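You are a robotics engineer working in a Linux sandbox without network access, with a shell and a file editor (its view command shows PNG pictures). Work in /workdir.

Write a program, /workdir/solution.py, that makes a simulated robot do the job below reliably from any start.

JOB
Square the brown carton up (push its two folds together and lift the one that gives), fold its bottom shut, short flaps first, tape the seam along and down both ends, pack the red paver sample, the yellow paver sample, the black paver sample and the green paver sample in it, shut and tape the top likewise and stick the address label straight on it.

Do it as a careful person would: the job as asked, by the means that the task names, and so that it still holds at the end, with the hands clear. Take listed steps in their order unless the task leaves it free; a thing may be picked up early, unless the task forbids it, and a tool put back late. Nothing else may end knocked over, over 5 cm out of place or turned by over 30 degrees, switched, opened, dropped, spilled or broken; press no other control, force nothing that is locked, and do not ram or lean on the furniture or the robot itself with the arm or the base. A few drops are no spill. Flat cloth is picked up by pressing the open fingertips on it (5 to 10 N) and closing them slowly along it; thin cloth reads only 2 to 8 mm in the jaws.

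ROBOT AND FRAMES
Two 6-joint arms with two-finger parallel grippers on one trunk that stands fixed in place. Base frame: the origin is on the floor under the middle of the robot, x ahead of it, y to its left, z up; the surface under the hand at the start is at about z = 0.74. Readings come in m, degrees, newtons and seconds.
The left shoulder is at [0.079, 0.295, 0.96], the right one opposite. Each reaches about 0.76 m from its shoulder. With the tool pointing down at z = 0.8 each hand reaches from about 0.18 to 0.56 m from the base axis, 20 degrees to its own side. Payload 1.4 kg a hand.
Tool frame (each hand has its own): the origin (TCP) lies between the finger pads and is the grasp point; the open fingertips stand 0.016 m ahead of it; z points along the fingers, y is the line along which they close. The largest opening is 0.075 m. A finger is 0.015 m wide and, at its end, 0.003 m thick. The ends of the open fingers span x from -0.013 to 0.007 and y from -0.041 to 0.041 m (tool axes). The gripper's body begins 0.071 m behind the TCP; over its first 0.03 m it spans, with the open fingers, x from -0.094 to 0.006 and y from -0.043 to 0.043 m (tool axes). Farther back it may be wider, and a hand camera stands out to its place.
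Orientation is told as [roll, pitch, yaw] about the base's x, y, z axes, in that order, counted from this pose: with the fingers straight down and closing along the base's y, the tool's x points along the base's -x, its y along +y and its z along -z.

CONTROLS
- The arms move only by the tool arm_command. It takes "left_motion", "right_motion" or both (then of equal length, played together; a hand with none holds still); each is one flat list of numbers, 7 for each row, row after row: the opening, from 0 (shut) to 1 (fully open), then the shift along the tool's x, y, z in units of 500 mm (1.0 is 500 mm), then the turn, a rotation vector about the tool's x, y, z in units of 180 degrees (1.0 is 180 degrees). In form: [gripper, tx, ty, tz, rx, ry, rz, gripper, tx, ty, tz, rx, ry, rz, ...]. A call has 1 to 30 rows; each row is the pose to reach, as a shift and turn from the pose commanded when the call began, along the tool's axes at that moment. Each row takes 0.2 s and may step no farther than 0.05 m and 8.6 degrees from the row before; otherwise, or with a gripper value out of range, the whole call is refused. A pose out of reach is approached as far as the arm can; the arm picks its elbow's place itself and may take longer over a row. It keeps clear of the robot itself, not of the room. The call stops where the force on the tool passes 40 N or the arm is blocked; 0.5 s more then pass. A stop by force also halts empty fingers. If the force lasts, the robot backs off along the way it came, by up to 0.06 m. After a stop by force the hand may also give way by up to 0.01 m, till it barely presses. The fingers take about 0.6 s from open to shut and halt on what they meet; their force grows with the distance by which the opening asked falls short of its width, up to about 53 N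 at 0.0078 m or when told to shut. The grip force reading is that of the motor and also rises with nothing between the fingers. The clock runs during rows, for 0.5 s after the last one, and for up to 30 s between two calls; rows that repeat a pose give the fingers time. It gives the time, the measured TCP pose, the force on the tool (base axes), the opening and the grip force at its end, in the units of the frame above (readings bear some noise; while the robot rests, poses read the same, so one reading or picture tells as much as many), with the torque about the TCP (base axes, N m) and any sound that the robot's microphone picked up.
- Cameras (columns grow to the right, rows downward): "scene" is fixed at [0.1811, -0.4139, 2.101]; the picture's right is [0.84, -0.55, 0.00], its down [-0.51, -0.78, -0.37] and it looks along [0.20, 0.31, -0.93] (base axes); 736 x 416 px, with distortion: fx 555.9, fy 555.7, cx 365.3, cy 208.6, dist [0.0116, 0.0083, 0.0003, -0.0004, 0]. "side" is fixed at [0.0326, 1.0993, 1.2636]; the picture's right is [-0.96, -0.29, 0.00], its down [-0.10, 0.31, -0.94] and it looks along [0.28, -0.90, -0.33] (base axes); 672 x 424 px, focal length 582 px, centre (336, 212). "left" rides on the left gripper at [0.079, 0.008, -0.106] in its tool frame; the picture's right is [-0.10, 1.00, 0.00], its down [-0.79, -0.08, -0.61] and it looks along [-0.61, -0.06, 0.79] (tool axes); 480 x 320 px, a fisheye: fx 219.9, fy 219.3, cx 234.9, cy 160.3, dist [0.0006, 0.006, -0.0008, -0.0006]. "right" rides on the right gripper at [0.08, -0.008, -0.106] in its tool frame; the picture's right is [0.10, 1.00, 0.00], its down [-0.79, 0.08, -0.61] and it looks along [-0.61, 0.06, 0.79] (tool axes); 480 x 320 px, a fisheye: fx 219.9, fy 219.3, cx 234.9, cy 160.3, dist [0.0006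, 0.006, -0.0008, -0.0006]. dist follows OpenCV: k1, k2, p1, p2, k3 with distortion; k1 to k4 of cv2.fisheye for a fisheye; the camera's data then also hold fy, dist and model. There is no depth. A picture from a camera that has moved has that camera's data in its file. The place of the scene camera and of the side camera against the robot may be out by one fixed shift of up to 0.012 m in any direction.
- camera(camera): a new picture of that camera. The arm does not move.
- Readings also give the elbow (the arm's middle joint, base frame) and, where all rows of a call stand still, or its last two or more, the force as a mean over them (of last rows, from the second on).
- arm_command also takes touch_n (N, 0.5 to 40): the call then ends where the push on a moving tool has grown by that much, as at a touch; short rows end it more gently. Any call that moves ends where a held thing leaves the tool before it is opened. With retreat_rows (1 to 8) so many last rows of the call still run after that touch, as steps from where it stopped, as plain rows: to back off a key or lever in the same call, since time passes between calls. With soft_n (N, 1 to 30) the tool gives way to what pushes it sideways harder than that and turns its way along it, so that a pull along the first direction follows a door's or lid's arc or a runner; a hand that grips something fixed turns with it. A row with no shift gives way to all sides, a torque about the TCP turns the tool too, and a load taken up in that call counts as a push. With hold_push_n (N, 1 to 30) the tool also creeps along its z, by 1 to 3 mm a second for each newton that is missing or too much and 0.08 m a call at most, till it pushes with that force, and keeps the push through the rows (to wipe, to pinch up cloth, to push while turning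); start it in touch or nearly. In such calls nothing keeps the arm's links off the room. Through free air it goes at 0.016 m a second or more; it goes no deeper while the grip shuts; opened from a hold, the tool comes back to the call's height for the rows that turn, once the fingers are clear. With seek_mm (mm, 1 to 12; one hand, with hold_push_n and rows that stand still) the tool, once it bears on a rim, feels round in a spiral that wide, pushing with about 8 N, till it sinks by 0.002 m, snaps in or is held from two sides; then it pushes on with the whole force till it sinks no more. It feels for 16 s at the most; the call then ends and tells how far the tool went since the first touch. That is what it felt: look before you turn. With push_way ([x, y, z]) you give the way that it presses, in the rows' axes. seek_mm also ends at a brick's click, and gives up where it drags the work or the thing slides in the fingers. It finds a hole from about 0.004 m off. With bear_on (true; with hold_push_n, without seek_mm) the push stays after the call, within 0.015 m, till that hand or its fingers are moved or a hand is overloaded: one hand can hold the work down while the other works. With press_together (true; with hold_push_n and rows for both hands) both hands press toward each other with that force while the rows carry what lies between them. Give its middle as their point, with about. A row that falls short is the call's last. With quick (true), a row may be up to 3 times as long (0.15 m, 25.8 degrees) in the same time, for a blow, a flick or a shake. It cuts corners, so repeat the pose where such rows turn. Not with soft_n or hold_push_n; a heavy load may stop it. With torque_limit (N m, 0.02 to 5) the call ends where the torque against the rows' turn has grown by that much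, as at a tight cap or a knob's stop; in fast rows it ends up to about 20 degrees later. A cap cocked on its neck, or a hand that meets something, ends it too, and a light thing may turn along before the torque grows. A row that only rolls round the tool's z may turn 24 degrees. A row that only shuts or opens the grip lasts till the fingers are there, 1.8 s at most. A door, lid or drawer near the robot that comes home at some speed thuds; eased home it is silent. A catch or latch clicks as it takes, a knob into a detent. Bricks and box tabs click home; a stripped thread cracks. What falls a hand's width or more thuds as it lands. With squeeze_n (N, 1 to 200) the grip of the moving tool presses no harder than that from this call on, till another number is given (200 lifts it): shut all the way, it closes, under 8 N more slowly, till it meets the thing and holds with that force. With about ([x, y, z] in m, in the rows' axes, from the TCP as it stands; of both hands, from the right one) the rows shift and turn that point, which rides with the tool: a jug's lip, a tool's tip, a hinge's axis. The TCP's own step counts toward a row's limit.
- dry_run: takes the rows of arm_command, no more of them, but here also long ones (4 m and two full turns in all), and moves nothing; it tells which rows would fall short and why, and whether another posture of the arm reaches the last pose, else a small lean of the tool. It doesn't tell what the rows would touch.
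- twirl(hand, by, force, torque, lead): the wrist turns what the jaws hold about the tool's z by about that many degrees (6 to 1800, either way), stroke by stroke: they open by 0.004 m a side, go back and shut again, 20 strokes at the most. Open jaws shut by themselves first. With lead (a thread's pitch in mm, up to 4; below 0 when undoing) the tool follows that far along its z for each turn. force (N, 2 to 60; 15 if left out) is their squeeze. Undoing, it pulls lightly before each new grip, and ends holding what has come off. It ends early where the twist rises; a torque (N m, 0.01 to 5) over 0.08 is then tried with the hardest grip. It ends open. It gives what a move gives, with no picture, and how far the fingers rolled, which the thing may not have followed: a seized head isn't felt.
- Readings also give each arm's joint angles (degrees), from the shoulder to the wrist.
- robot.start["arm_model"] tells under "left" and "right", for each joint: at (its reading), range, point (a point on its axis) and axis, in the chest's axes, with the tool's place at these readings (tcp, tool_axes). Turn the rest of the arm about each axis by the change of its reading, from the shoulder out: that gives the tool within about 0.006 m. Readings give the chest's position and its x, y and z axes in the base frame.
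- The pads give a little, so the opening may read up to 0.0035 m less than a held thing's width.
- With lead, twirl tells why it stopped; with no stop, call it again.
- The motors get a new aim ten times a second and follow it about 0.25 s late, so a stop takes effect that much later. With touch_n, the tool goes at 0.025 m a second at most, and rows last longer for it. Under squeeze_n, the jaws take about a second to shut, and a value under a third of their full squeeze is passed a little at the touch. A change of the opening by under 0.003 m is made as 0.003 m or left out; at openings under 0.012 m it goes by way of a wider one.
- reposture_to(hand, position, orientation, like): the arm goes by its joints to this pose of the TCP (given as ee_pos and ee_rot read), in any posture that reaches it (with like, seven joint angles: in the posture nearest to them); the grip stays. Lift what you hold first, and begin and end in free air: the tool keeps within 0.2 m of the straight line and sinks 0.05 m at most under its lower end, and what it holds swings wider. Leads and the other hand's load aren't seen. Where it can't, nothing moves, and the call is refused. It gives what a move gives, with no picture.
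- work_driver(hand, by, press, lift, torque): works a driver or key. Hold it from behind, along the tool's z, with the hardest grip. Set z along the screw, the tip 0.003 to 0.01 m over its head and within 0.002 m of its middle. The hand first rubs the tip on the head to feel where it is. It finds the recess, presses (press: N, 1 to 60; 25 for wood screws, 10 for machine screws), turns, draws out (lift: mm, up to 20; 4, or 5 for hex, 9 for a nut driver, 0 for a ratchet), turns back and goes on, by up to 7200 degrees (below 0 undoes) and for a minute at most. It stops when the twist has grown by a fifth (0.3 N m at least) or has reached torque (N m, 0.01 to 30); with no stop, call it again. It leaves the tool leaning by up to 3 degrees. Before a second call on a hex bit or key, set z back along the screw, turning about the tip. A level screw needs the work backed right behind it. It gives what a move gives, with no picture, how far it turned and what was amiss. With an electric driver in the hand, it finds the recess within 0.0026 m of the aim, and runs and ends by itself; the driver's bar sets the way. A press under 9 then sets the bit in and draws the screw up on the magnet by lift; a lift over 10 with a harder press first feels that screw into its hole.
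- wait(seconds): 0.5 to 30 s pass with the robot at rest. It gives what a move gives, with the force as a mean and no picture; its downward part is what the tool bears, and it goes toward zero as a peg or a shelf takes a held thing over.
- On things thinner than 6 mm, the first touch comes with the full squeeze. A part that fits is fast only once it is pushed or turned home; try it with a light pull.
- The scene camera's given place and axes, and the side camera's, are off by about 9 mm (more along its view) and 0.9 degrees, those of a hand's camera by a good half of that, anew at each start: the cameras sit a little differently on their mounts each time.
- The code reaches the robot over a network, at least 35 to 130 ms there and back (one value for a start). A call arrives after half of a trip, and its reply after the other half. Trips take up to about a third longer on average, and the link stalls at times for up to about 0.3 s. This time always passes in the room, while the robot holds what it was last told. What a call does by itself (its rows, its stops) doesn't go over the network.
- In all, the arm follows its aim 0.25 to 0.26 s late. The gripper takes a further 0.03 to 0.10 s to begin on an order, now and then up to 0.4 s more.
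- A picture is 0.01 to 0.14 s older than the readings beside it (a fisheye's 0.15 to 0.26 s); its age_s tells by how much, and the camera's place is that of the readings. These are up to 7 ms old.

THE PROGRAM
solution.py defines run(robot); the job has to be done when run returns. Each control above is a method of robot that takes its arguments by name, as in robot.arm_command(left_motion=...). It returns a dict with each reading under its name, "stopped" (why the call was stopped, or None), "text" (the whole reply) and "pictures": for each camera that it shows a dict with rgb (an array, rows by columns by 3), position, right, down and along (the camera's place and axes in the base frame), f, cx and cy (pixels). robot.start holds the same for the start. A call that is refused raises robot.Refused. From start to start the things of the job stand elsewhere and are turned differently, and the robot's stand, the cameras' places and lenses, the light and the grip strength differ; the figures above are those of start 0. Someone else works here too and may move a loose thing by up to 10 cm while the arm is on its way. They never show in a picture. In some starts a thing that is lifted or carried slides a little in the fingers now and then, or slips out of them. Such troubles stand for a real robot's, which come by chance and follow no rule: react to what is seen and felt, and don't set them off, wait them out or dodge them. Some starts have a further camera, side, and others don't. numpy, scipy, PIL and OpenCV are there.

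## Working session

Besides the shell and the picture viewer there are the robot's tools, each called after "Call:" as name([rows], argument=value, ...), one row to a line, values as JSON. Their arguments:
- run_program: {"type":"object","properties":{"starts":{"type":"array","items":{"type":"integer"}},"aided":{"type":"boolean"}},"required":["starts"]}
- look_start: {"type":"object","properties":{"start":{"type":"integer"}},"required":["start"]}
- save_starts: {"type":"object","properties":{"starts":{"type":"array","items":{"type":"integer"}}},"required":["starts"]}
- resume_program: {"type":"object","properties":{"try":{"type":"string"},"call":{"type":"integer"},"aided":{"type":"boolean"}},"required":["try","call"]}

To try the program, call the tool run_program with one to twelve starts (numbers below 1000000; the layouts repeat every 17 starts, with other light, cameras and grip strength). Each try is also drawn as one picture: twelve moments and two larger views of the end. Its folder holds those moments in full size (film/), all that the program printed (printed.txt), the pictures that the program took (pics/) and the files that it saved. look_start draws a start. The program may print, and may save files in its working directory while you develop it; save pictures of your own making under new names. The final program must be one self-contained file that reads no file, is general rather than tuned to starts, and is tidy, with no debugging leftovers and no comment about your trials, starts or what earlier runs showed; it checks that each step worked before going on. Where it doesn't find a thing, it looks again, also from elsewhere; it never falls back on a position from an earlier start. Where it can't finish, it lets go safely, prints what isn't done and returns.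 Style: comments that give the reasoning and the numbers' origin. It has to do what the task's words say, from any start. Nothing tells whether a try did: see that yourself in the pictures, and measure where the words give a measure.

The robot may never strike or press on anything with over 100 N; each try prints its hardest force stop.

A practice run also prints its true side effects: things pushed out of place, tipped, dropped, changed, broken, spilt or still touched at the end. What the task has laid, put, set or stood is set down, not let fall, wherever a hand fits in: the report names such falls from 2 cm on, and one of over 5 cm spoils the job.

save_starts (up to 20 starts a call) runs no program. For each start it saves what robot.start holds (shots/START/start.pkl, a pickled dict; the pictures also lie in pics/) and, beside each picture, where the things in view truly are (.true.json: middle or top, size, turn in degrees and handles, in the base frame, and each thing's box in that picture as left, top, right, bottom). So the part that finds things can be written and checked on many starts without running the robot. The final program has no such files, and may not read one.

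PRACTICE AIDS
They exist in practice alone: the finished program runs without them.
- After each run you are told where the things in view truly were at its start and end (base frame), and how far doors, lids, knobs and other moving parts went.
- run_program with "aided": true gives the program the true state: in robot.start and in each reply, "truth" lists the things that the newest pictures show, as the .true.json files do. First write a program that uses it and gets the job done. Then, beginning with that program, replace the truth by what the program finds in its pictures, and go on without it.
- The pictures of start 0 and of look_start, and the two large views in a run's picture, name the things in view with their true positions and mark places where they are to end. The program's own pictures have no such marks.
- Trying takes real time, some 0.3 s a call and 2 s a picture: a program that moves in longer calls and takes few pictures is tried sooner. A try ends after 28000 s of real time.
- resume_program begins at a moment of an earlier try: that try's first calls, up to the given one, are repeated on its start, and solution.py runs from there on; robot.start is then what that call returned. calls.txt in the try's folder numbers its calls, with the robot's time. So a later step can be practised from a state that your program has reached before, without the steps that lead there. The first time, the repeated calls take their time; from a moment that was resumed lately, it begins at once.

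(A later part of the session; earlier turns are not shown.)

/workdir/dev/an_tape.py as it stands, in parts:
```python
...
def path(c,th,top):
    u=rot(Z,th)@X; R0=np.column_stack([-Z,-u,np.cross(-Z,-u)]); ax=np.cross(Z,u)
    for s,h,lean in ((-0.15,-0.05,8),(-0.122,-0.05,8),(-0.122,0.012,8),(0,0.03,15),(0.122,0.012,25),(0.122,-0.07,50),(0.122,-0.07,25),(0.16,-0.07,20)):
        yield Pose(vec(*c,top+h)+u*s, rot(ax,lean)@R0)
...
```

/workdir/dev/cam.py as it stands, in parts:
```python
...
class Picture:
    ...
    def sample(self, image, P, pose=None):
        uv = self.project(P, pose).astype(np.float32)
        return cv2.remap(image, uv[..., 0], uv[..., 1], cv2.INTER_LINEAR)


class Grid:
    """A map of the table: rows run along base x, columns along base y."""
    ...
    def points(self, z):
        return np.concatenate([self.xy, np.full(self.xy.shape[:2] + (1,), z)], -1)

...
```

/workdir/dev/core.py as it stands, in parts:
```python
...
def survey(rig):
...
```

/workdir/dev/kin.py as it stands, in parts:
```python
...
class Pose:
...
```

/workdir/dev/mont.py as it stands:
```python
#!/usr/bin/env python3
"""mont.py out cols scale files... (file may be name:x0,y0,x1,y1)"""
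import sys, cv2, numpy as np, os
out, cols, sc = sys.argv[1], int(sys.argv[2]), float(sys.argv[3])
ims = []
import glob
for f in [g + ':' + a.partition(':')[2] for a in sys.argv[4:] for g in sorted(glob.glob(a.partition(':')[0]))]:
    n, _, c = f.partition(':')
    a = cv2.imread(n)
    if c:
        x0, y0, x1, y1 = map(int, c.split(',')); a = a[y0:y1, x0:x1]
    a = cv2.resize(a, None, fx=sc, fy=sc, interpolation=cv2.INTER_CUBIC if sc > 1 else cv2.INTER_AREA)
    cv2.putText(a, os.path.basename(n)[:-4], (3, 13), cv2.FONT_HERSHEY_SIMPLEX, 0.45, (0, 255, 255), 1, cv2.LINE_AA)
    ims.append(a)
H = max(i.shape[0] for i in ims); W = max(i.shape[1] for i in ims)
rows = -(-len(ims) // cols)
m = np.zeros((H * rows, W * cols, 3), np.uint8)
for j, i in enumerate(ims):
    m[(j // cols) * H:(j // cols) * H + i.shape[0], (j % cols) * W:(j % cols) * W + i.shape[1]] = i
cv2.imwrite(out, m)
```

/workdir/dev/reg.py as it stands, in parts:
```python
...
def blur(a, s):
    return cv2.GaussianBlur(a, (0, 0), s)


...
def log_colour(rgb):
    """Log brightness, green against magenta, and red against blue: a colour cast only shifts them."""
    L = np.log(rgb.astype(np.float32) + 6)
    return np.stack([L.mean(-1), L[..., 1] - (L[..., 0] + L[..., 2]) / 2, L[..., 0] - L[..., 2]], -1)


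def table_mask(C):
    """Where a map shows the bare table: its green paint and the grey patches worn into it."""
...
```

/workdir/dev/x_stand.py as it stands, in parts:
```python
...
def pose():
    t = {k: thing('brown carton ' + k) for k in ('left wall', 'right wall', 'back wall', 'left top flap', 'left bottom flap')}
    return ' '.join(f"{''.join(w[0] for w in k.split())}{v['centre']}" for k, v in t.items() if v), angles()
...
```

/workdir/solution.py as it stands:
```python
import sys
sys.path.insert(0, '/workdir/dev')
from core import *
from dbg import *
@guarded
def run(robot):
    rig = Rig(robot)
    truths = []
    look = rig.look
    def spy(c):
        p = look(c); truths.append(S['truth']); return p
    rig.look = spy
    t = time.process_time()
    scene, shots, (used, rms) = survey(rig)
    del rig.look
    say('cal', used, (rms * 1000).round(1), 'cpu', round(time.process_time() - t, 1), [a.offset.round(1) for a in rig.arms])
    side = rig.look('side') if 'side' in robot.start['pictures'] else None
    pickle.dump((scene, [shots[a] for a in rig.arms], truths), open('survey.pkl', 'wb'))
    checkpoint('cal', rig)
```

```bash
cd /workdir; for r in 055 056 057 050 051 059 060 061; do echo "=== $r"; d=$(ls -d runs/${r}_* | head -1); cat $d/solution.py | grep -v '^import sys\|^sys.path'; done
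```

```text
=== 055
from t_top import *
@guarded
def run(robot):
    rig = restore('054_start9', 'crash', robot); L, R = rig.arms
    B = Pose((0.399, -0.118, 0.74), rot(Z, -53.2)); H = 0.098
    blk = [(B @ Pose((0, 0, 0.052)), vec(0.115, 0.08, 0.052))]
    def see(tag, *cam):
        snap(rig, tag, *cam); say(tag, gun_rel(B, R), bs())
    g = lambda *a, **k: gun_at(B, *a, **k)
    T = L.pose_of(vec(-5, 28, 92, 72, 42, -105))
    travel(rig, L, T, blk); see('view', 'left')
    rig.go(R, g(-0.05, H + 0.012, 25, fx=-0.5, fz=-6), g(-0.105, H + 0.012, 42, fx=-0.5, fz=-5), v=0.04); see('end', 'left')
    rig.go(R, g(-0.118, H + 0.011, 46, fz=-3), g(-0.125, H + 0.002, 48, fx=2, fz=-1), g(-0.126, H - 0.015, 48, fx=4, fz=-0.5), v=0.025); see('over', 'left')
    rig.go(R, g(-0.126, H - 0.05, 48, fx=4, fz=-0.5), v=0.025); see('down', 'left')
    checkpoint('down', rig)
    for x, z, l in ((-0.135, 0.048, 46), (-0.145, 0.04, 38), (-0.16, 0.03, 25), (-0.175, 0.025, 15), (-0.19, 0.025, 8), (-0.205, 0.025, 5), (-0.22, 0.025, 5)):
        rig.heard = ''
        rig.go(R, g(x, z, l), v=0.03, w=15); see('cut', 'left')
        if 'snap' in rig.heard: break
    rig.go(R, g(x - 0.03, z + 0.02, 20), v=0.04); see('off', 'left')
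    checkpoint('cut', rig)
    G = Pose((0.550, -0.4934, 0.769), rot(Z, 50)); T = G @ GRIP_B
    rig.go(R, g(x - 0.03, H + 0.06, 20), v=0.1)
    travel(rig, R, T.shifted(0, 0, 0.08), blk, T.shifted(0, 0, 0.003), v=0.06); say(state(R))
    R.load = (0, 0 * Z); R.carried = np.zeros((0, 4)); R.bias *= 0; rig.go(R, T); rig.grip(R, 0.7); rig.go(R, R.goal.along(0, 0, -0.08), v=0.1)
    checkpoint('parked', rig)
    for arm, eye, tg in ((R, (0.25, -0.02, 0.2), (0.1, 0, 0.07)), (L, (-0.25, 0.05, 0.2), (-0.1, 0, 0.07))):
        T = cam_pose(arm, B @ vec(*eye), B @ vec(*tg), lambda T: clearance(arm, [arm.joints_for(T)], blk + [PLATFORM])[0] > 0.02)
        if T: travel(rig, arm, T, blk); snap(rig, 'look', arm.side)
=== 056
from t_top import *
@guarded
def run(robot):
    rig = restore('053_start9', 'shut', robot); L, R = rig.arms
    B = Pose((0.399, -0.118, 0.74), rot(Z, -53.2)); H = 0.098
    blk = [(B @ Pose((0, 0, 0.052)), vec(0.115, 0.08, 0.052))]
    g = lambda *a, **k: gun_at(B, *a, **k)
    def step(*poses, v=0.04):
        rig.heard = ''; rig.go(R, *poses, v=v, rest=0); say(gun_rel(B, R), rig.heard)
    G = Pose((0.550, -0.4934, 0.769), rot(Z, 50)); R.opening = 0.7
    travel(rig, R, (G @ GRIP_B).along(0, 0, -0.08), blk, G @ GRIP_B); rig.trim(R); R.bias *= 0
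    rig.grip(R, 0, rows=5); R.load = (0.4, GRIP_B.inv() @ vec(-0.12, 0.045, 0)); R.carried = placed(GRIP_B.inv(), GUN_BALLS)
    rig.go(R, R.goal.shifted(0, 0, 0.1), v=0.08)
    z0 = H - 0.034
    travel(rig, R, g(0.16, z0, 3), blk); rig.trim(R); say(gun_rel(B, R))
    checkpoint('ready', rig)
    step(g(0.127, z0, 3), g(0.125, z0, 3, fx=-4)); step(g(0.125, z0, 3, fx=-4))
    for z in (-0.026, -0.018, -0.01): step(g(0.125, H + z, 3, fx=-4, fz=0.5))
    step(g(0.123, H + 0.002, 5, fx=-3, fz=1)); step(g(0.12, H + 0.011, 8, fx=-2, fz=0.5)); step(g(0.111, H + 0.015, 10, fx=-1, fz=-2))
    for x in np.arange(0.10, 0.01, -0.01): step(g(x, H + 0.013, 15, fx=-0.5, fz=-7))
    rig.go(L, Pose(L.goal.p, L.goal.R), L.goal.along(0, 0, -0.05), v=0.08)
    travel(rig, L, L.pose_of(vec(-5, 28, 92, 72, 42, -105)), blk)
    for x in np.arange(0.0, -0.101, -0.02): step(g(x, H + 0.013, 20 - 220 * x, fx=-0.5, fz=-6))
    step(g(-0.108, H + 0.014, 44, fz=-1)); step(g(-0.132, H + 0.012, 47), g(-0.133, H - 0.016, 48))
    checkpoint('over', rig)
    step(g(-0.126, H - 0.016, 48, fx=2)); step(g(-0.126, H - 0.016, 48, fx=4))
    for z in (-0.024, -0.032, -0.04, -0.048): step(g(-0.126, H + z, 48, fx=4, fz=-0.3))
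    checkpoint('down', rig)
    for x in np.arange(-0.135, -0.25, -0.015):
        step(g(x, H - 0.045, 46))
        if 'snap' in rig.heard: break
    snap(rig, 'off', 'left', 'scene')
    checkpoint('cut', rig)
=== 057
from t_top import *
@guarded
def run(robot):
    rig = restore('056_start9', 'over', robot); L, R = rig.arms
    B = Pose((0.399, -0.118, 0.74), rot(Z, -53.2)); H = 0.098
    g = lambda *a, **k: gun_at(B, *a, **k)
    def step(*poses, v=0.04):
        rig.heard = ''; rig.go(R, *poses, v=v, rest=0); say(gun_rel(B, R), rig.heard, int(R.margin(R.goal)))
        return 'rip' in rig.heard
    step(g(-0.124, H - 0.016, 48, fx=2))
    for lean, f in ((48, 5), (48, 6.5), (58, 5), (68, 5), (78, 5)):
        say('try', lean, f)
        if R.margin(g(-0.122, H - 0.04, lean)) < 2: break
        a = step(g(-0.122, H - 0.016, lean, fx=f))
        b = step(g(-0.122, H - 0.03, lean, fx=f, fz=-0.3))
        if a or b: break
        step(g(-0.124, H - 0.016, lean, fx=2))
    for z in (-0.038, -0.046, -0.054): step(g(-0.122, H + z, lean, fx=f, fz=-0.3))
    for x in np.arange(-0.135, -0.25, -0.015):
        step(g(x, H - 0.045, 46))
        if 'snap' in rig.heard: break
    snap(rig, 'off', 'left', 'side'); say(bs())
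    checkpoint('cut', rig)
=== 050
from xh import *
@guarded
def run(robot):
    rig = restore('046_start9', 'f0', robot); L, R = rig.arms
    B = Pose((0.390, -0.057, 0.74), rot(Z, -55)); H = 0.171
    blk = [(B @ Pose((0, 0, 0.09)), vec(0.12, 0.08, 0.09))]
    RR = aim(135, 40, 50); RL = aim(12, 50, -95); R.opening = 0; L.opening = 0
    def pair(B, z, y, off=0, f=0):
        return (pushing(B @ tip_at((-0.116 - off, y, z), RL), B.R @ vec(f, 0, 0), TIP),
                pushing(B @ tip_at((0.116 + off, y, z), RR), B.R @ vec(-f, 0, 0), TIP))
    def see(tag, B, *cams):
        snap(rig, tag, *cams); t = thing('brown carton'); l, r = thing('brown carton left wall'), thing('brown carton right wall')
        say(tag, rel(B, L), rel(B, R), t and (t['yaw'], t['tilt']), [(1000 * (B.inv() @ u['centre'])).round() for u in (t, l, r) if u])
    B2 = Pose((0.43, -0.10, 0.74), rot(Z, -55))
    y = -0.007; F = 8; z = 0.093
    travel(rig, L, pair(B, z, y, 0.03)[0], blk)
    rig.both(pair(B, z, y, 0.015)); rig.trim(L, R)
    checkpoint('f1', rig)
    rig.both(pair(B, z, y, 0.002), pair(B, z, y, 0, F), v=0.04); see('sq', B, 'side')
    rig.both(pair(B, 0.115, y, 0, F), v=0.03); see('up1', B, 'side')
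    rig.both(pair(B, 0.14, y, 0, F), v=0.03); see('up2', B, 'side')
    for i in range(3): rig.call('wait', seconds=0.5); see('w', B, 'side')
    rig.both(pair(B2, 0.14, y, 0, F), v=0.06); see('mid', B2, 'side')
    rig.both(pair(B2, 0.078, y, 0, F), v=0.04); see('down', B2, 'side')
    rig.both(pair(B2, 0.078, y, 0, 0), pair(B2, 0.08, y, 0.03), v=0.05); see('free', B2, 'side', 'scene'); say(angles(), bs())
    checkpoint('upright', rig)
=== 051
from xh import *
@guarded
def run(robot):
    rig = restore('050_start9', 'upright', robot); L, R = rig.arms
    B = Pose((0.402, -0.114, 0.74), rot(Z, -54))
    box = lambda: [(B @ Pose((0, 0, 0.088)), vec(0.115, 0.08, 0.088))]
    feeder = [(Pose((0.545, 0.22, 0.78)), vec(0.075, 0.062, 0.04))]
    pav = [Pose((x, y, 0.7575), rot(Z, w + 90)) for x, y, w in ((0.312, 0.151, -53), (0.422, 0.204, -15), (0.299, 0.344, 126), (0.493, 0.338, -121))]
    half = vec(0.0375, 0.0225, 0.0175)
    travel(rig, R, R.pose_of(PARK), box())
    for i, (s, layer) in enumerate(((1, 0), (-1, 0), (1, 1), (-1, 1))):
        P = pav[i]; blocks = box() + feeder + [(Q, half) for Q in pav[i + 1:]]
        L.opening = 0.9; opts = []
        for az in (0, 180):
            for d in (52, 60, 68, 76):
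                G = Pose((0, 0, 0.008), aim(az, d)); T = P @ G
                if min(L.margin(T), L.margin(T.shifted(0, 0, 0.06))) < 5: continue
                b = body_balls(L, L.joints_for(T)); balls = np.c_[b[0][0], b[1]]
                c = min(from_block(balls, Q, h).min() for Q, h in blocks + [PLATFORM])
                opts.append((min(c, 0.012) - d * 1e-4, az, d, c))
        _, az, d, c = max(opts); say('pick', i, az, d, round(c, 3))
        T = P @ Pose((0, 0, 0.008), aim(az, d))
        travel(rig, L, T.shifted(0, 0, 0.05), blocks + [(P, half)]); rig.trim(L)
        rig.go(L, T, v=0.08); rig.trim(L); rig.grip(L, 0.0, rows=4)
        L.opening = 0; L.load = (0.27, 0 * Z); say(state(L))
        rig.go(L, T.shifted(0, 0, 0.06), v=0.1); say(state(L))
        L.carried = np.array([(*(T.inv() @ (P @ vec(x, 0, 0))), 0.03) for x in (-0.02, 0.02)])
        dp = min(d, 56); z0 = 0.008 + 0.035 * layer + 0.0255 + 0.006 + 0.035 * np.sin(np.radians(d - dp))
        at = lambda y, z, t, dip=dp: B @ Pose((0.058, s * y, z), rot(X, s * t) @ aim(0, dip))
        travel(rig, L, at(0, 0.225, 0, 46), blocks); rig.trim(L); snap(rig, 'above%d' % i, 'left')
        rig.go(L, at(0, 0.17, 0, 50), at(0.005, 0.135, 3), at(0.036, z0 + 0.04, 16), v=0.08); rig.trim(L); say(rel(B, L))
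        stop = rig.go(L, at(0.036, z0, 16), v=0.05); say(stop, rel(B, L)); snap(rig, 'set%d' % i, 'left', 'scene')
        L.load = (0, 0 * Z); L.carried = np.zeros((0, 4)); rig.grip(L, 0.7, rows=4)
        rig.go(L, at(0.03, z0 + 0.04, 16), at(0.005, 0.135, 3), at(0, 0.17, 0, 50), at(0, 0.225, 0, 46), v=0.1)
        snap(rig, 'out%d' % i, 'left'); say(bs(), angles(), [((1000 * (B.inv() @ t['centre'])).round(), t['yaw'], t['tilt']) for t in S['truth'] if 'paver' in t['name'] and t['centre'][1] < 0])
        b = body()
        if b: B = Pose(b.p + (0, 0.002, 0), rot(Z, thing('brown carton')['yaw']) if thing('brown carton') else B.R)
    checkpoint('packed', rig)
=== 059
from t_top import *
@guarded
def run(robot):
    rig = restore('055_start9', 'parked', robot); L, R = rig.arms
    B = Pose((0.399, -0.118, 0.74), rot(Z, -53.2)); H = 0.100
    Lb = Pose((0.53, 0.22, 0.815))
    blk = [(B @ Pose((0, 0, 0.052)), vec(0.115, 0.08, 0.052)), (Lb @ Pose((0.026, 0, -0.0375)), vec(0.06, 0.06, 0.0375)), (Lb, vec(0.057, 0.038, 0.002))]
    def see(tag, *cam):
        snap(rig, tag, *cam); t = thing('address label'); say(tag, state(L), t and {k: v for k, v in t.items() if k not in ('name', 'box')})
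    RL = aim(0, 28, 90); L.opening = 0.4
    at = lambda x, z=0: Lb @ tip_at((x, 0, z), RL)
    travel(rig, L, at(-0.09, 0.005), blk); rig.trim(L); see('before', 'left')
    rig.go(L, at(-0.038), v=0.05); rig.trim(L); see('in', 'left')
    rig.grip(L, 0, rows=5); see('grip', 'left', 'side')
    rig.go(L, at(-0.038, 0.015), at(-0.05, 0.04), v=0.03); see('peel', 'left', 'side')
    rig.go(L, at(-0.10, 0.09), v=0.06); see('free', 'left', 'side')
    L.carried = np.array([(0, 0, z, 0.04) for z in (0.04, 0.08)])
    on = lambda x, z, d=28: B @ tip_at((x, 0.028, H + z), aim(0, d, 90))
    travel(rig, L, on(-0.037, 0.11), blk[:2]); rig.trim(L); see('over', 'left', 'side', 'scene')
    checkpoint('held', rig)
=== 060
from t_top import *
@guarded
def run(robot):
    rig = restore('059_start9', 'held', robot); L, R = rig.arms
    B = Pose((0.399, -0.118, 0.74), rot(Z, -53.2)); H = 0.100
    blk = [(B @ Pose((0, 0, 0.052)), vec(0.115, 0.08, 0.052))]
    def see(tag, *cam):
        snap(rig, tag, *cam); t = thing('address label'); say(tag, rel(B, L), rel(B, R), t and ((1000 * (B.inv() @ t['centre'])).round(), t['yaw'], t['tilt'], t['foot_top_z']))
    on = lambda h, d=28: B @ tip_at((0.058 - np.sqrt(0.097 ** 2 - min(h, 0.064) ** 2), 0.032, H + h), aim(0, d, 90))
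    dab = lambda x, h, f=0, y=0.028: pushing(B @ tip_at((x, y, H + 0.002 + h), aim(130, 55, 15)), -f * Z, TIP)
    R.opening = 0
    travel(rig, R, dab(0.09, 0.08), blk)
    rig.go(L, on(0.075)); rig.trim(L)
    rig.go(L, on(0.064), on(0.055), on(0.045), v=0.03); see('touch', 'right', 'left')
    rig.go(L, on(0.03), on(0.018), on(0.006), v=0.03); see('low', 'right', 'left')
    rig.go(R, dab(0.045, 0.02), dab(0.045, 0), dab(0.045, 0, 6), v=0.06); see('dab', 'left')
    rig.go(R, dab(-0.012, 0, 6), v=0.03); see('stroke', 'left')
    checkpoint('laid', rig)
    rig.grip(L, 0.12); L.carried = np.zeros((0, 4))
    rig.go(L, on(0.009).shifted(B.R @ vec(-0.035, 0, 0)), v=0.02); see('out', 'left')
    rig.go(L, L.goal.along(0, 0, -0.05).shifted(0, 0, 0.03))
    rig.go(R, dab(-0.055, 0, 6), v=0.03); rig.go(R, dab(-0.055, 0.05)); see('end', 'left')
    rig.go(R, dab(0.09, 0.1)); see('done', 'right', 'left')
    checkpoint('label', rig)
=== 061
from core import *
from dbg import *
@guarded
def run(robot):
    rig = Rig(robot)
    truths = []
    look = rig.look
    def spy(c):
        p = look(c); truths.append(S['truth']); return p
    rig.look = spy
    t = time.process_time()
    scene, shots, (used, rms) = survey(rig)
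    del rig.look
    say('cal', used, (rms * 1000).round(1), 'cpu', round(time.process_time() - t, 1), [a.offset.round(1) for a in rig.arms])
    side = rig.look('side') if 'side' in robot.start['pictures'] else None
    pickle.dump((scene, [shots[a] for a in rig.arms], truths), open('survey.pkl', 'wb'))
    checkpoint('cal', rig)
```

```bash
cd /workdir; for r in 010 011 043 046; do echo "=== $r"; d=$(ls -d runs/${r}_* | head -1); cat $d/solution.py | grep -v '^import sys\|^sys.path'; done; ls runs | tr '\n' ' '
```

```text
=== 010
from core import *
from dbg import *
def gs(): 
    t = thing('red tape gun'); return t and (t['centre'], t['yaw'], t['tilt'], t['handles'])
@guarded
def run(robot):
    rig = restore('006_start9', 'cal', robot); L, R = rig.arms
    G = Pose((0.434, -0.426, 0.769), rot(Z, 10)).along(0.150, -0.053, 0)
    A = Pose((-0.21, 0.033, -0.004), DOWN); B = Pose((-0.178, 0.033, -0.004), rot(Z, 180) @ DOWN)
    R.opening = 0.7
    rig.jump(R, (G @ A).shifted(0, 0, 0.1)); rig.go(R, G @ A, v=0.1); say(state(R))
    rig.grip(R, 0, rows=5); R.load = (0.4, A.inv() @ vec(-0.12, 0.045, 0))
    rig.go(R, (G @ A).shifted(0, 0, 0.02), v=0.05); say(state(R), *torques(R))
    G2 = G.turned(Z, 45, G @ vec(-0.105, 0.06, 0)).shifted(-0.03, -0.04, 0)
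    rig.go(R, (G2 @ A).shifted(0, 0, 0.02), v=0.1); say(state(R), *torques(R))
    rig.go(R, G2 @ A, v=0.05); say(state(R)); G2 = R.at @ A.inv(); G2 = Pose((*G2.p[:2], 0.769), rot(Z, np.degrees(np.arctan2(G2.R[1, 0], G2.R[0, 0]))))
    R.load = (0, 0 * Z); rig.grip(R, 0.7)
    rig.go(R, R.goal.shifted(0, 0, 0.08))
    rig.jump(R, (G2 @ B).shifted(0, 0, 0.08), ); rig.go(R, G2 @ B, v=0.1); rig.trim(R); say(state(R)); R.bias *= 0
    rig.grip(R, 0, rows=5); say(state(R), R.squeeze); R.load = (0.4, B.inv() @ vec(-0.12, 0.045, 0))
    rig.go(R, (G2 @ B).shifted(0, 0, 0.1), v=0.08); say(state(R), *torques(R))
    U = Pose((0.41, -0.2, 0.86), np.column_stack([-Z, -Y, -X]))
    rig.go(R, (G2 @ B).shifted(0, 0, 0.1).turned(Z, 20), (U @ B).shifted(0, -0.1, 0.03), U @ B); say(state(R), *torques(R)); snap(rig, 'up', 'scene', 'side', 'right'); say(gs(), R.at @ B.inv() @ vec(-0.15, 0.053, 0))
    checkpoint('gun', rig)
    pics = []
    for eye in ((0.0, 0.2, 0.06), (-0.1, 0.17, 0.03), (0.12, 0.16, 0.05)):
        T = cam_pose(L, U.p + eye, U.p, lambda T: T.p[2] > 0.80 and T.p[1] > -0.13)
        if T: rig.jump(L, T); pics += snap(rig, 'close', 'left')
    checkpoint('gun2', rig)
=== 011
from shape import *
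from dbg import *
@guarded
def run(robot):
    rig = restore('006_start9', 'cal', robot); L, R = rig.arms
    G = Pose((0.434, -0.426, 0.769), rot(Z, 10)).along(0.150, -0.053, 0)
    A = Pose((-0.21, 0.033, -0.004), DOWN)
    R.opening = 0.7
    rig.jump(R, (G @ A).shifted(0, 0, 0.1)); rig.go(R, G @ A, v=0.1)
    rig.grip(R, 0, rows=5); R.load = (0.4, A.inv() @ vec(-0.12, 0.045, 0))
    G2 = Pose((0.44, -0.53, 0.769), rot(Z, 50)).along(0.105, -0.06, 0)
    rig.go(R, (G @ A).shifted(0, 0, 0.025), (G2 @ A).shifted(0, 0, 0.025), G2 @ A, v=0.1)
    say('gun', R.at @ A.inv())
    R.load = (0, 0 * Z); rig.grip(R, 0.7); rig.go(R, R.goal.shifted(0, 0, 0.09))
    # slide
    F0, F = Pose((0.41, -0.025, 0.74), rot(Z, -90)), Pose((0.42, -0.10, 0.74), rot(Z, -75))
    H = Pose((0.085, 0, 0.012 + 0.015), rot(Z, 90) @ DOWN); R.opening = 1
    rig.jump(R, (F0 @ H).shifted(0, 0, 0.06)); rig.go(R, F0 @ H, v=0.08)
    rig.go(R, pushing(F0 @ H, -6 * Z, TIP)); say(state(R))
    rig.go(R, pushing(F @ H, -6 * Z, TIP), v=0.06); say(state(R))
    rig.go(R, F @ H, (F @ H).shifted(0, 0, 0.1)); snap(rig, 'slid', 'scene'); say(carton())
    checkpoint('slid', rig)
    t = thing('brown carton'); F = Pose((*t['centre'][:2], 0.74), rot(Z, t['yaw'])); psi = t['yaw']; u = F.R[:, 0]
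    RL, RR = aim(psi, 52, -90), aim(psi + 180, 55, 90)
    L.opening = R.opening = 0
    l = lambda s, h, f=0: pushing(tip_at(F @ vec(-0.11 + s, 0, h), RL), f * u - (3 if f else 0) * Z, TIP)
    r = lambda s, h, f=0: pushing(tip_at(F @ vec(0.26 + s, 0, h), RR), -f * u, TIP)
    rig.move({L: L.swing(l(-0.025, 0.12)), R: R.swing(r(0.025, 0.12))})
    rig.move({L: L.line(l(-0.025, 0.002), v=0.1), R: R.line(r(0.025, 0.004), v=0.1)}); say(state(L), state(R))
    tip = lambda a: (F.inv() @ (a.at @ TIP) * 1000).round(1)
    for h in (0.002, 0.005, 0.008, 0.011):
        rig.move({L: L.line(l(-0.004, 0.002), l(-0.004, 0.002, 3), v=0.04), R: R.line(r(0.004, h), r(0.004, h, 3), v=0.04)}); say('h', h, tip(L), tip(R), L.force, R.force)
        for f, up in ((14, 0), (14, 0.012), (20, 0.012)):
            rig.move({L: L.line(l(-0.004, 0.002, f), v=0.04), R: R.line(r(0.004, h + up, f), v=0.04)})
            snap(rig, 'pop', 'right'); say(f, up, tip(L), tip(R), L.force, R.force, round(L.at.gap(L.goal)[1], 1), round(R.at.gap(R.goal)[1], 1), wall())
        rig.move({L: L.line(l(-0.004, 0.002, 1), l(-0.015, 0.002), v=0.04), R: R.line(r(0.004, h, 1), r(0.015, h), v=0.04)})
=== 043
from xh import *
@guarded
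def run(robot):
    rig = restore('042_start9', 'mid', robot); L, R = rig.arms
    B = Pose((0.383, -0.044, 0.74), rot(Z, -56)); H = 0.171
    blk = [(B @ Pose((0, 0, 0.09)), vec(0.115, 0.08, 0.09))]
    def see(tag, *cam):
        snap(rig, tag, *cam); say(tag, gun_rel(B, R), angles(), bs(), thing('brown carton') and thing('brown carton')['centre'])
    rig.go(L, Pose(L.goal.p, L.goal.R), L.goal.along(0, 0, -0.05), v=0.08); see('left', 'left')
    T = cam_pose(L, vec(0.46, 0.25, 1.0), vec(0.33, 0.04, 0.9), lambda T: T.p[2] > 0.88 and T.p[1] > 0.15)
    travel(rig, L, T, blk); see('view', 'left')
    g = lambda *a, **k: gun_at(B, *a, **k)
    rig.go(R, g(-0.05, H + 0.012, 25, fx=-0.5, fz=-6), g(-0.105, H + 0.012, 40, fx=-0.5, fz=-5), v=0.04); see('end', 'left')
    rig.go(R, g(-0.12, H + 0.011, 45, fz=-1), g(-0.128, H, 48, fx=-0.3), g(-0.128, H - 0.02, 48, fz=-0.5), v=0.025); see('over', 'left')
    rig.go(R, g(-0.128, H - 0.055, 48, fz=-0.5), v=0.025); see('down', 'left', 'side')
    checkpoint('down', rig)
    for l, x in ((35, -0.129), (25, -0.133), (15, -0.138), (5, -0.142)):
        rig.go(R, g(x, H - 0.055, l, fz=-0.5), v=0.025, w=10); see('cut%d' % l, 'left')
    rig.go(R, g(-0.17, H - 0.06, 10), v=0.025); see('off', 'left', 'side'); say(extra())
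=== 046
from xh import *
@guarded
def run(robot):
    rig = restore('045_start9', 'taped', robot); L, R = rig.arms
    B = Pose((0.390, -0.057, 0.74), rot(Z, -55)); H = 0.171
    blk = [(B @ Pose((0, 0, 0.09)), vec(0.12, 0.08, 0.09))]
    G = Pose((0.5551, -0.4893, 0.769), rot(Z, 50.4)); T = G @ GRIP_B
    travel(rig, R, T.shifted(0, 0, 0.08), blk, T.shifted(0, 0, 0.003), v=0.06); say(state(R))
    R.load = (0, 0 * Z); R.carried = np.zeros((0, 4)); R.bias *= 0; rig.go(R, T); rig.grip(R, 0.7); rig.go(R, R.goal.along(0, 0, -0.08), v=0.1)
    RR = aim(135, 35, 45); R.opening = 0; L.opening = 0.6
    def pair(B, z, ph, off=0, f=0):
        return (pushing(B @ Pose((0, 0, z), rot(X, ph)) @ tip_at((-0.116 - off, 0, 0), aim(0, 35, 0)), B.R @ vec(f, 0, 0), TIP),
                pushing(B @ tip_at((0.116 + off, 0, z), RR), B.R @ vec(-f, 0, 0), TIP))
    def see(tag, B, *cams):
        snap(rig, tag, *cams); t = thing('brown carton'); say(tag, rel(B, L), rel(B, R), t and (t['centre'], t['yaw'], t['tilt']))
    TL, TR = pair(B, 0.112, 25, 0.03)
    travel(rig, R, TR, blk); snap(rig, 'leg', 'right'); travel(rig, L, TL, blk)
    checkpoint('f0', rig)
    B2 = Pose((0.43, -0.10, 0.74), rot(Z, -55))
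    rig.both(pair(B, 0.112, 25, 0.002), pair(B, 0.112, 25, 0, 7), v=0.04); see('sq', B, 'side')
    rig.both(pair(B, 0.135, 25, 0, 7), pair(B2, 0.155, -10, 0, 7), v=0.06, w=20); see('mid', B2, 'side')
    rig.both(pair(B2, 0.15, -40, 0, 7), pair(B2, 0.12, -65, 0, 7), pair(B2, 0.078, -65, 0, 7), v=0.06, w=20); see('down', B2, 'side', 'left')
    rig.both(pair(B2, 0.078, -65, 0, 0), pair(B2, 0.078, -65, 0.025), v=0.05); see('free', B2, 'right')
    rig.both(pair(B2, 0.078, 25, 0.025))
    rig.both(pair(B2, 0.078, 25, 0.002), pair(B2, 0.078, 25, 0, 7), v=0.04); see('sq2', B2, 'side')
    rig.both(pair(B2, 0.10, 25, 0, 7), pair(B2, 0.125, -10, 0, 7), pair(B2, 0.12, -40, 0, 7), pair(B2, 0.10, -65, 0, 7), pair(B2, 0.061, -65, 0, 7), v=0.06, w=20); see('down2', B2, 'side')
    rig.both(pair(B2, 0.061, -65, 0, 0), pair(B2, 0.07, -65, 0.03), v=0.05); see('free2', B2, 'side', 'left', 'right'); say(angles(), bs())
    checkpoint('upright', rig)
002_start2 003_start2 003_start5 004_start15 004_start2 004_start5 005_start0 005_start1 005_start12 005_start13 005_start16 005_start3 005_start7 005_start9 006_start9 007_start9 008_start9 009_start9 010_start9 011_start9 012_start9 013_start9 014_start9 015_start9 016_start9 017_start9 018_start9 019_start9 020_start9 021_start9 022_start9 023_start9 024_start9 025_start9 026_start9 027_start9 028_start9 029_start9 030_start9 031_start9 032_start9 033_start9 034_start9 035_start9 036_start9 037_start9 038_start9 039_start9 040_start9 041_start9 042_start9 043_start9 044_start9 045_start9 046_start9 047_start9 048_start9 049_start9 050_start9 051_start9 052_start9 053_start9 054_start9 055_start9 056_start9 057_start9 058_start9 059_start9 060_start9 061_start17 061_start18 061_start19 061_start20 061_start21 061_start22 061_start23 061_start24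 061_start25 061_start27 061_start28 061_start29 
```

```bash
cd /workdir; ls runs/061_start17 | head -40 | tr '\n' ' '; python dev/mont.py v/a.png 3 0.85 "runs/061_start1*/p*_scene.png" "runs/061_start2*/p*_scene.png"; python - <<'E'
import pickle,sys
sys.path.insert(0,'dev')
sc,shots,tr=pickle.load(open('runs/061_start17/survey.pkl','rb'))
for t in tr[0]: print({k:v for k,v in t.items() if k!='box'})
E
```

```text
calls.txt ck_cal.pkl film film.png log.txt p004__scene.pk p004__scene.png p006__left.pk p006__left.png p007__right.pk p007__right.png p009__left.pk p009__left.png p010__right.pk p010__right.png p012__left.pk p012__left.png p013__right.pk p013__right.png p015__left.pk p015__left.png p016__right.pk p016__right.png p018__left.pk p018__left.png p019__right.pk p019__right.png p021__left.pk p021__left.png p022__right.pk p022__right.png p024__left.pk p024__left.png p025__right.pk p025__right.png p027__left.pk p027__left.png p028__right.pk p028__right.png p030__left.pk {'name': 'brown carton', 'centre': [0.521, -0.101, 0.742], 'size': [0.22, 0.096, 0.004], 'yaw': -109.0, 'tilt': 0, 'foot_top_z': [0.74, 0.743]}
{'name': 'paver sample', 'centre': [0.324, 0.241, 0.757], 'size': [0.045, 0.075, 0.035], 'yaw': -135.0, 'tilt': 0, 'foot_top_z': [0.74, 0.775]}
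{'name': 'brown carton inside', 'top': [0.481, -0.087, 0.818], 'size': [0.208, 0.138], 'yaw': -109.0}
{'name': 'paver sample', 'centre': [0.338, -0.013, 0.757], 'size': [0.045, 0.075, 0.035], 'yaw': 6.0, 'tilt': 0, 'foot_top_z': [0.74, 0.775]}
{'name': 'paver sample', 'centre': [0.487, 0.12, 0.757], 'size': [0.045, 0.075, 0.035], 'yaw': -85.0, 'tilt': 0, 'foot_top_z': [0.74, 0.775]}
{'name': 'paver sample', 'centre': [0.443, 0.233, 0.757], 'size': [0.045, 0.075, 0.035], 'yaw': 75.0, 'tilt': 0, 'foot_top_z': [0.74, 0.775]}
{'name': 'address label', 'centre': [0.58, 0.12, 0.815], 'size': [0.076, 0.114, 0.0], 'yaw': -90.0, 'tilt': 0, 'foot_top_z': [0.814, 0.816]}
{'name': 'red tape gun', 'centre': [0.484, -0.526, 0.769], 'size': [0.307, 0.125, 0.058], 'yaw': 10.0, 'tilt': 0, 'foot_top_z': [0.74, 0.798], 'handles': [[0.395, -0.559, 0.769]]}
```

View /workdir/v/a.png

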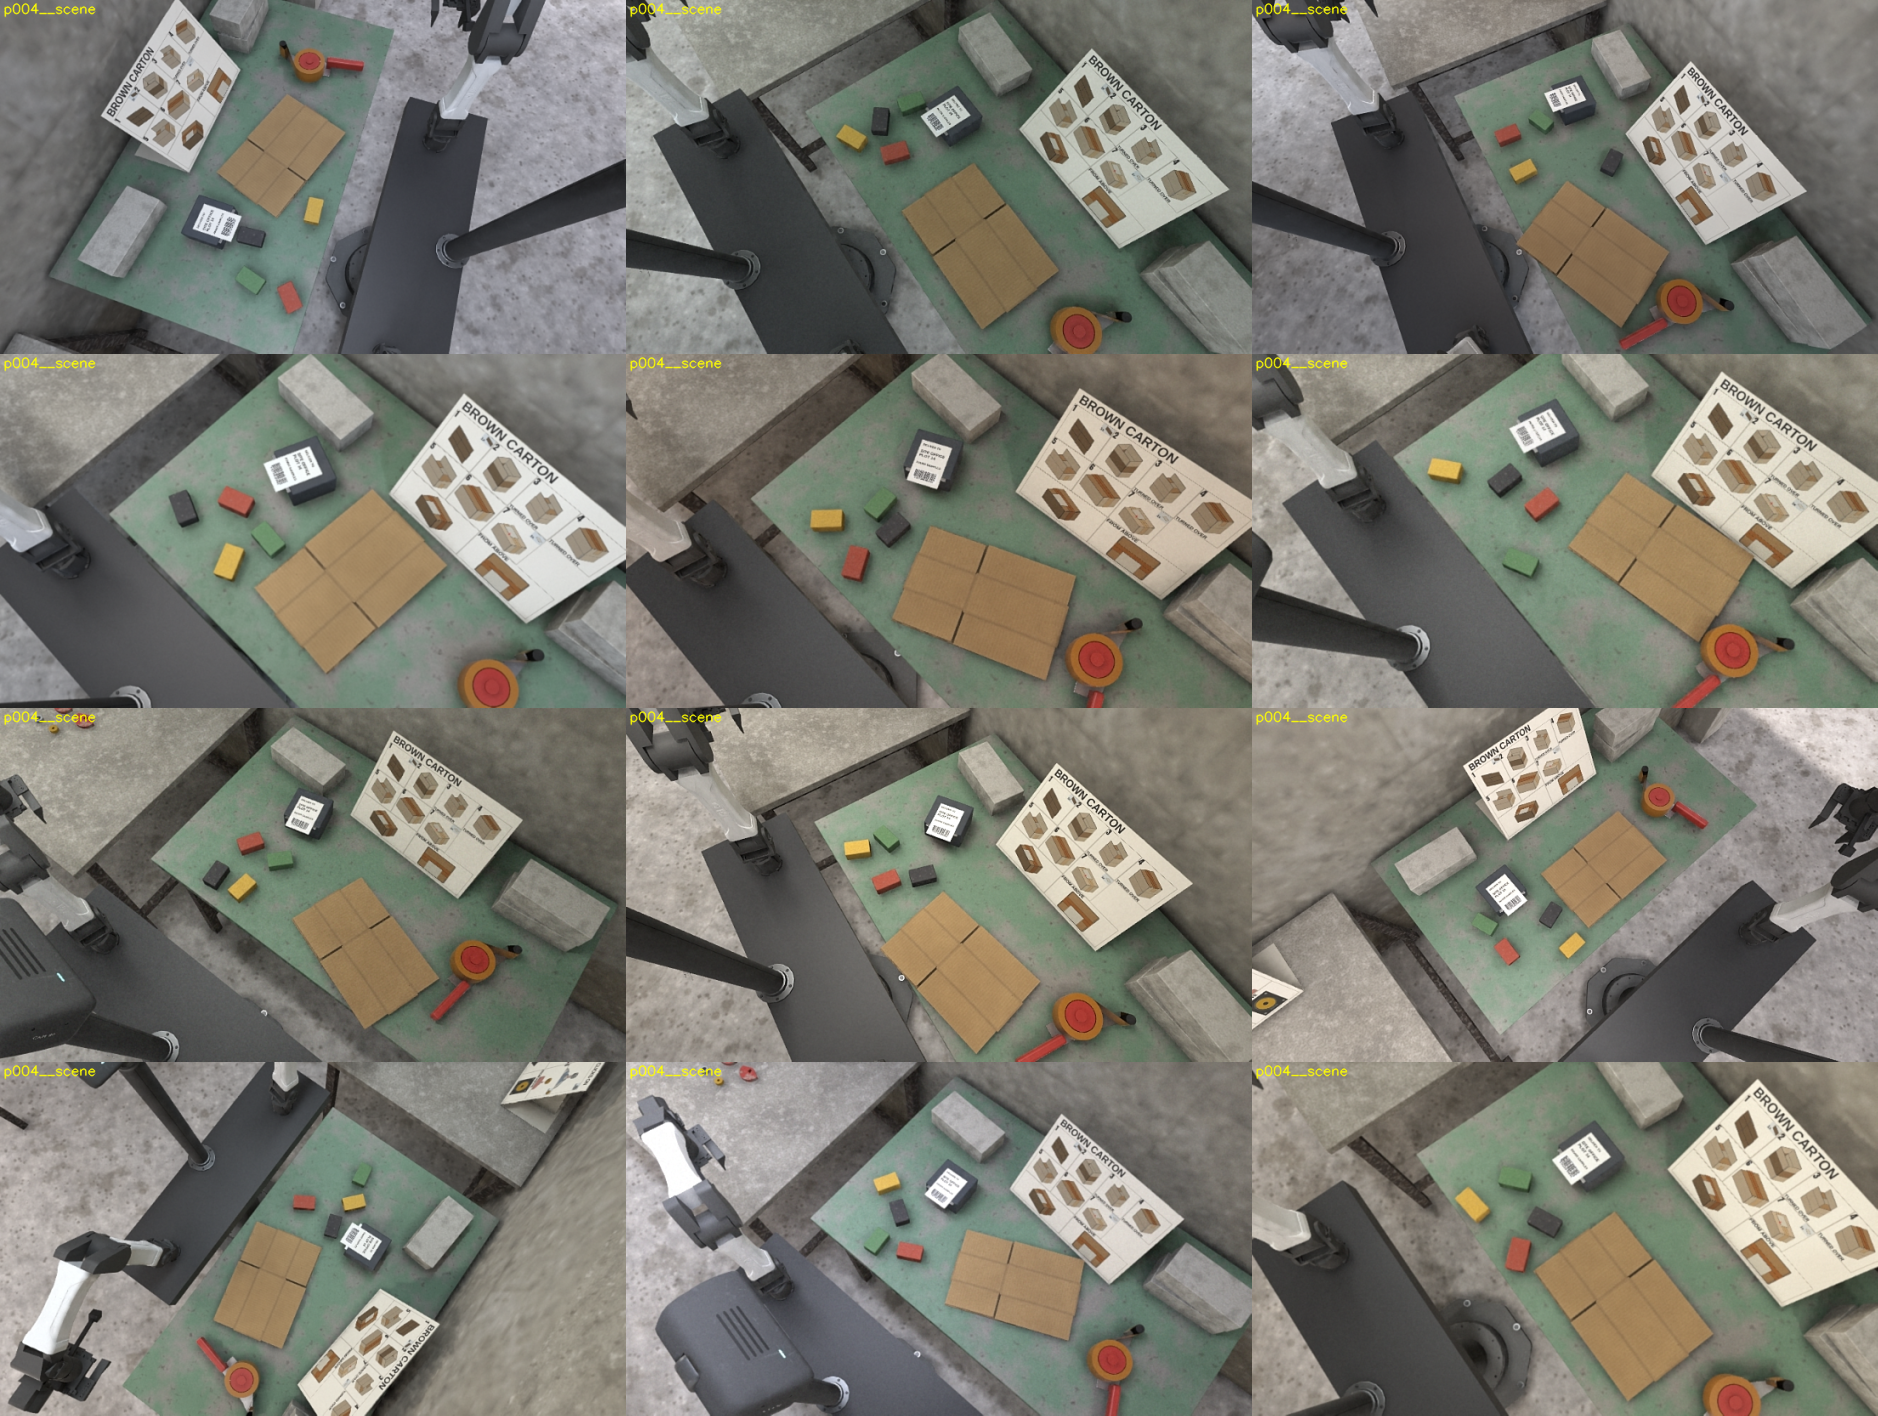

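```bash
cd /workdir; cat > dev/an_col.py <<'E'
import sys,glob,pickle; sys.path.insert(0,'/workdir/dev')
from core import *
np.set_printoptions(precision=2,suppress=True,linewidth=200)
def table_col(p):
    g=Grid(0.004); C=log_colour(p.sample(p.rgb,g.points(TABLE))); m=table_mask(C)
    if p.fisheye: m&=np.linalg.norm(g.xy-p.pose.p[:2],axis=-1)<0.4
    S=blur(C,1.0)[m]; S=S[S[:,1]>np.median(S[:,1])]
    return np.median(S,0)
rows={}
for d in sorted(glob.glob('/workdir/runs/061_*')):
    sc,shots,tr=pickle.load(open(d+'/survey.pkl','rb'))
    t0=table_col(sc); hs=[np.array([table_col(p) for p in s]) for s in shots]
    print(d[-2:],'scene',t0,'L',hs[0].mean(0),hs[0].std(0),'R',hs[1].mean(0),hs[1].std(0))
    C=log_colour(sc.rgb)-t0
    pav=[]
    for t in tr[0]:
        if 'centre' not in t: continue
        T=Pose(t['centre'],rot(Z,t['yaw']))
        def s(x,y,z,r=0.01):
            P=np.stack(np.meshgrid(x+np.linspace(-r,r,5),y+np.linspace(-r,r,5),[z],indexing='ij'),-1)[:,:,0]
            return np.median(sc.sample(C.astype(np.float32),T@P).reshape(-1,3),0)
        if t['name']=='paver sample': pav.append(s(0,0,0.0175))
        if t['name']=='brown carton': rows.setdefault('carton',[]).append(s(0.1,0,0.005,0.04))
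        if t['name']=='address label': rows.setdefault('label',[]).append(s(0.033,0,0,0.002)); rows.setdefault('feeder',[]).append(s(0.05,0.03,0,0.004))
        if t['name']=='red tape gun':
            rows.setdefault('hub',[]).append(s(0.0365,0.009,0.025)); rows.setdefault('roll',[]).append(s(0.0365+0.046,0.009,0.025,0.002))
    pav=np.array(pav)
    if len(pav)==4:
      for n,i in (('red',pav[:,1].argmin()),('yellow',pav[:,0].argmax()),('black',pav[:,0].argmin()),('green',pav[:,1].argmax() if pav[:,1].argmax()!=pav[:,0].argmax() else np.argsort(pav[:,1])[-2])): rows.setdefault(n,[]).append(pav[i])
for k,v in rows.items(): v=np.array(v); print(k,len(v),np.median(v,0),v.min(0),v.max(0))
E
python dev/an_col.py
```

```text
17 scene [ 4.77  0.14 -0.13] L [ 4.75  0.16 -0.14] [0.09 0.   0.01] R [ 4.86  0.15 -0.08] [0.06 0.01 0.01]
18 scene [ 4.62  0.19 -0.06] L [4.55 0.17 0.01] [0.13 0.01 0.01] R [4.65 0.18 0.12] [0.07 0.01 0.  ]Traceback (most recent call last):
  File "/workdir/dev/an_col.py", line 18, in <module>
    T=Pose(t['centre'],rot(Z,t['yaw']))
                             ~^^^^^^^
KeyError: 'yaw'
```

```bash
cd /workdir; sed -i "s/if 'centre' not in t: continue/if 'centre' not in t or 'yaw' not in t: continue/" dev/an_col.py; python dev/an_col.py
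```

```text
17 scene [ 4.77  0.14 -0.13] L [ 4.75  0.16 -0.14] [0.09 0.   0.01] R [ 4.86  0.15 -0.08] [0.06 0.01 0.01]
18 scene [ 4.62  0.19 -0.06] L [4.55 0.17 0.01] [0.13 0.01 0.01] R [4.65 0.18 0.12] [0.07 0.01 0.  ]
19 scene [ 4.72  0.15 -0.03] L [4.64 0.17 0.02] [0.15 0.01 0.01] R [ 4.76  0.16 -0.  ] [0.04 0.01 0.01]
20 scene [ 4.88  0.15 -0.04] L [ 4.83  0.16 -0.04] [0.13 0.01 0.01] R [4.73 0.14 0.05] [0.09 0.01 0.01]
21 scene [4.73 0.16 0.01] L [ 4.72  0.17 -0.03] [0.16 0.   0.01] R [ 4.64  0.17 -0.01] [0.05 0.01 0.02]
22 scene [ 4.88  0.16 -0.01] L [4.7  0.17 0.01] [0.14 0.01 0.  ] R [4.9  0.16 0.  ] [0.08 0.01 0.01]
23 scene [ 4.78  0.17 -0.02] L [ 4.69  0.2  -0.09] [0.13 0.01 0.  ] R [ 4.7   0.18 -0.05] [0.06 0.02 0.01]
24 scene [4.93 0.16 0.03] L [4.72 0.17 0.08] [0.11 0.01 0.  ] R [4.76 0.15 0.14] [0.06 0.01 0.  ]
25 scene [ 4.81  0.15 -0.  ] L [ 4.69  0.17 -0.05] [0.16 0.   0.  ] R [ 4.77  0.18 -0.06] [0.03 0.01 0.01]
27 scene [ 4.85  0.16 -0.07] L [ 4.71  0.18 -0.14] [0.1  0.   0.01] R [4.77 0.15 0.08] [0.04 0.01 0.02]
28 scene [ 4.9   0.13 -0.1 ] L [ 4.83  0.15 -0.15] [0.11 0.01 0.01] R [ 4.85  0.14 -0.11] [0.05 0.01 0.01]
29 scene [4.83 0.17 0.03] L [4.6  0.18 0.05] [0.13 0.   0.  ] R [4.73 0.18 0.04] [0.1  0.01 0.01]
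carton 9 [ 0.03 -0.09  0.55] [-0.01 -0.11  0.52] [ 0.07 -0.08  0.58]
label 12 [ 0.65 -0.15  0.03] [-0.43 -0.16 -0.09] [ 0.75 -0.13  0.09]
feeder 12 [-0.37 -0.16 -0.07] [-0.63 -0.18 -0.1 ] [-0.34 -0.15 -0.06]
hub 6 [-0.3  -0.58  0.99] [-0.43 -0.6   0.89] [-0.18 -0.51  1.15]
roll 6 [-0.23 -0.04  1.05] [-0.37 -0.32  0.91] [-0.14  0.04  1.21]
red 12 [-0.12 -0.39  0.83] [-0.16 -0.39  0.8 ] [-0.02 -0.37  0.84]
yellow 12 [0.21 0.09 0.89] [0.15 0.07 0.85] [0.25 0.1  0.92]
black 12 [-0.43 -0.17  0.03] [-0.51 -0.18  0.02] [-0.36 -0.15  0.03]
green 12 [-0.04  0.13  0.06] [-0.09  0.12  0.05] [0.04 0.14 0.07]
```

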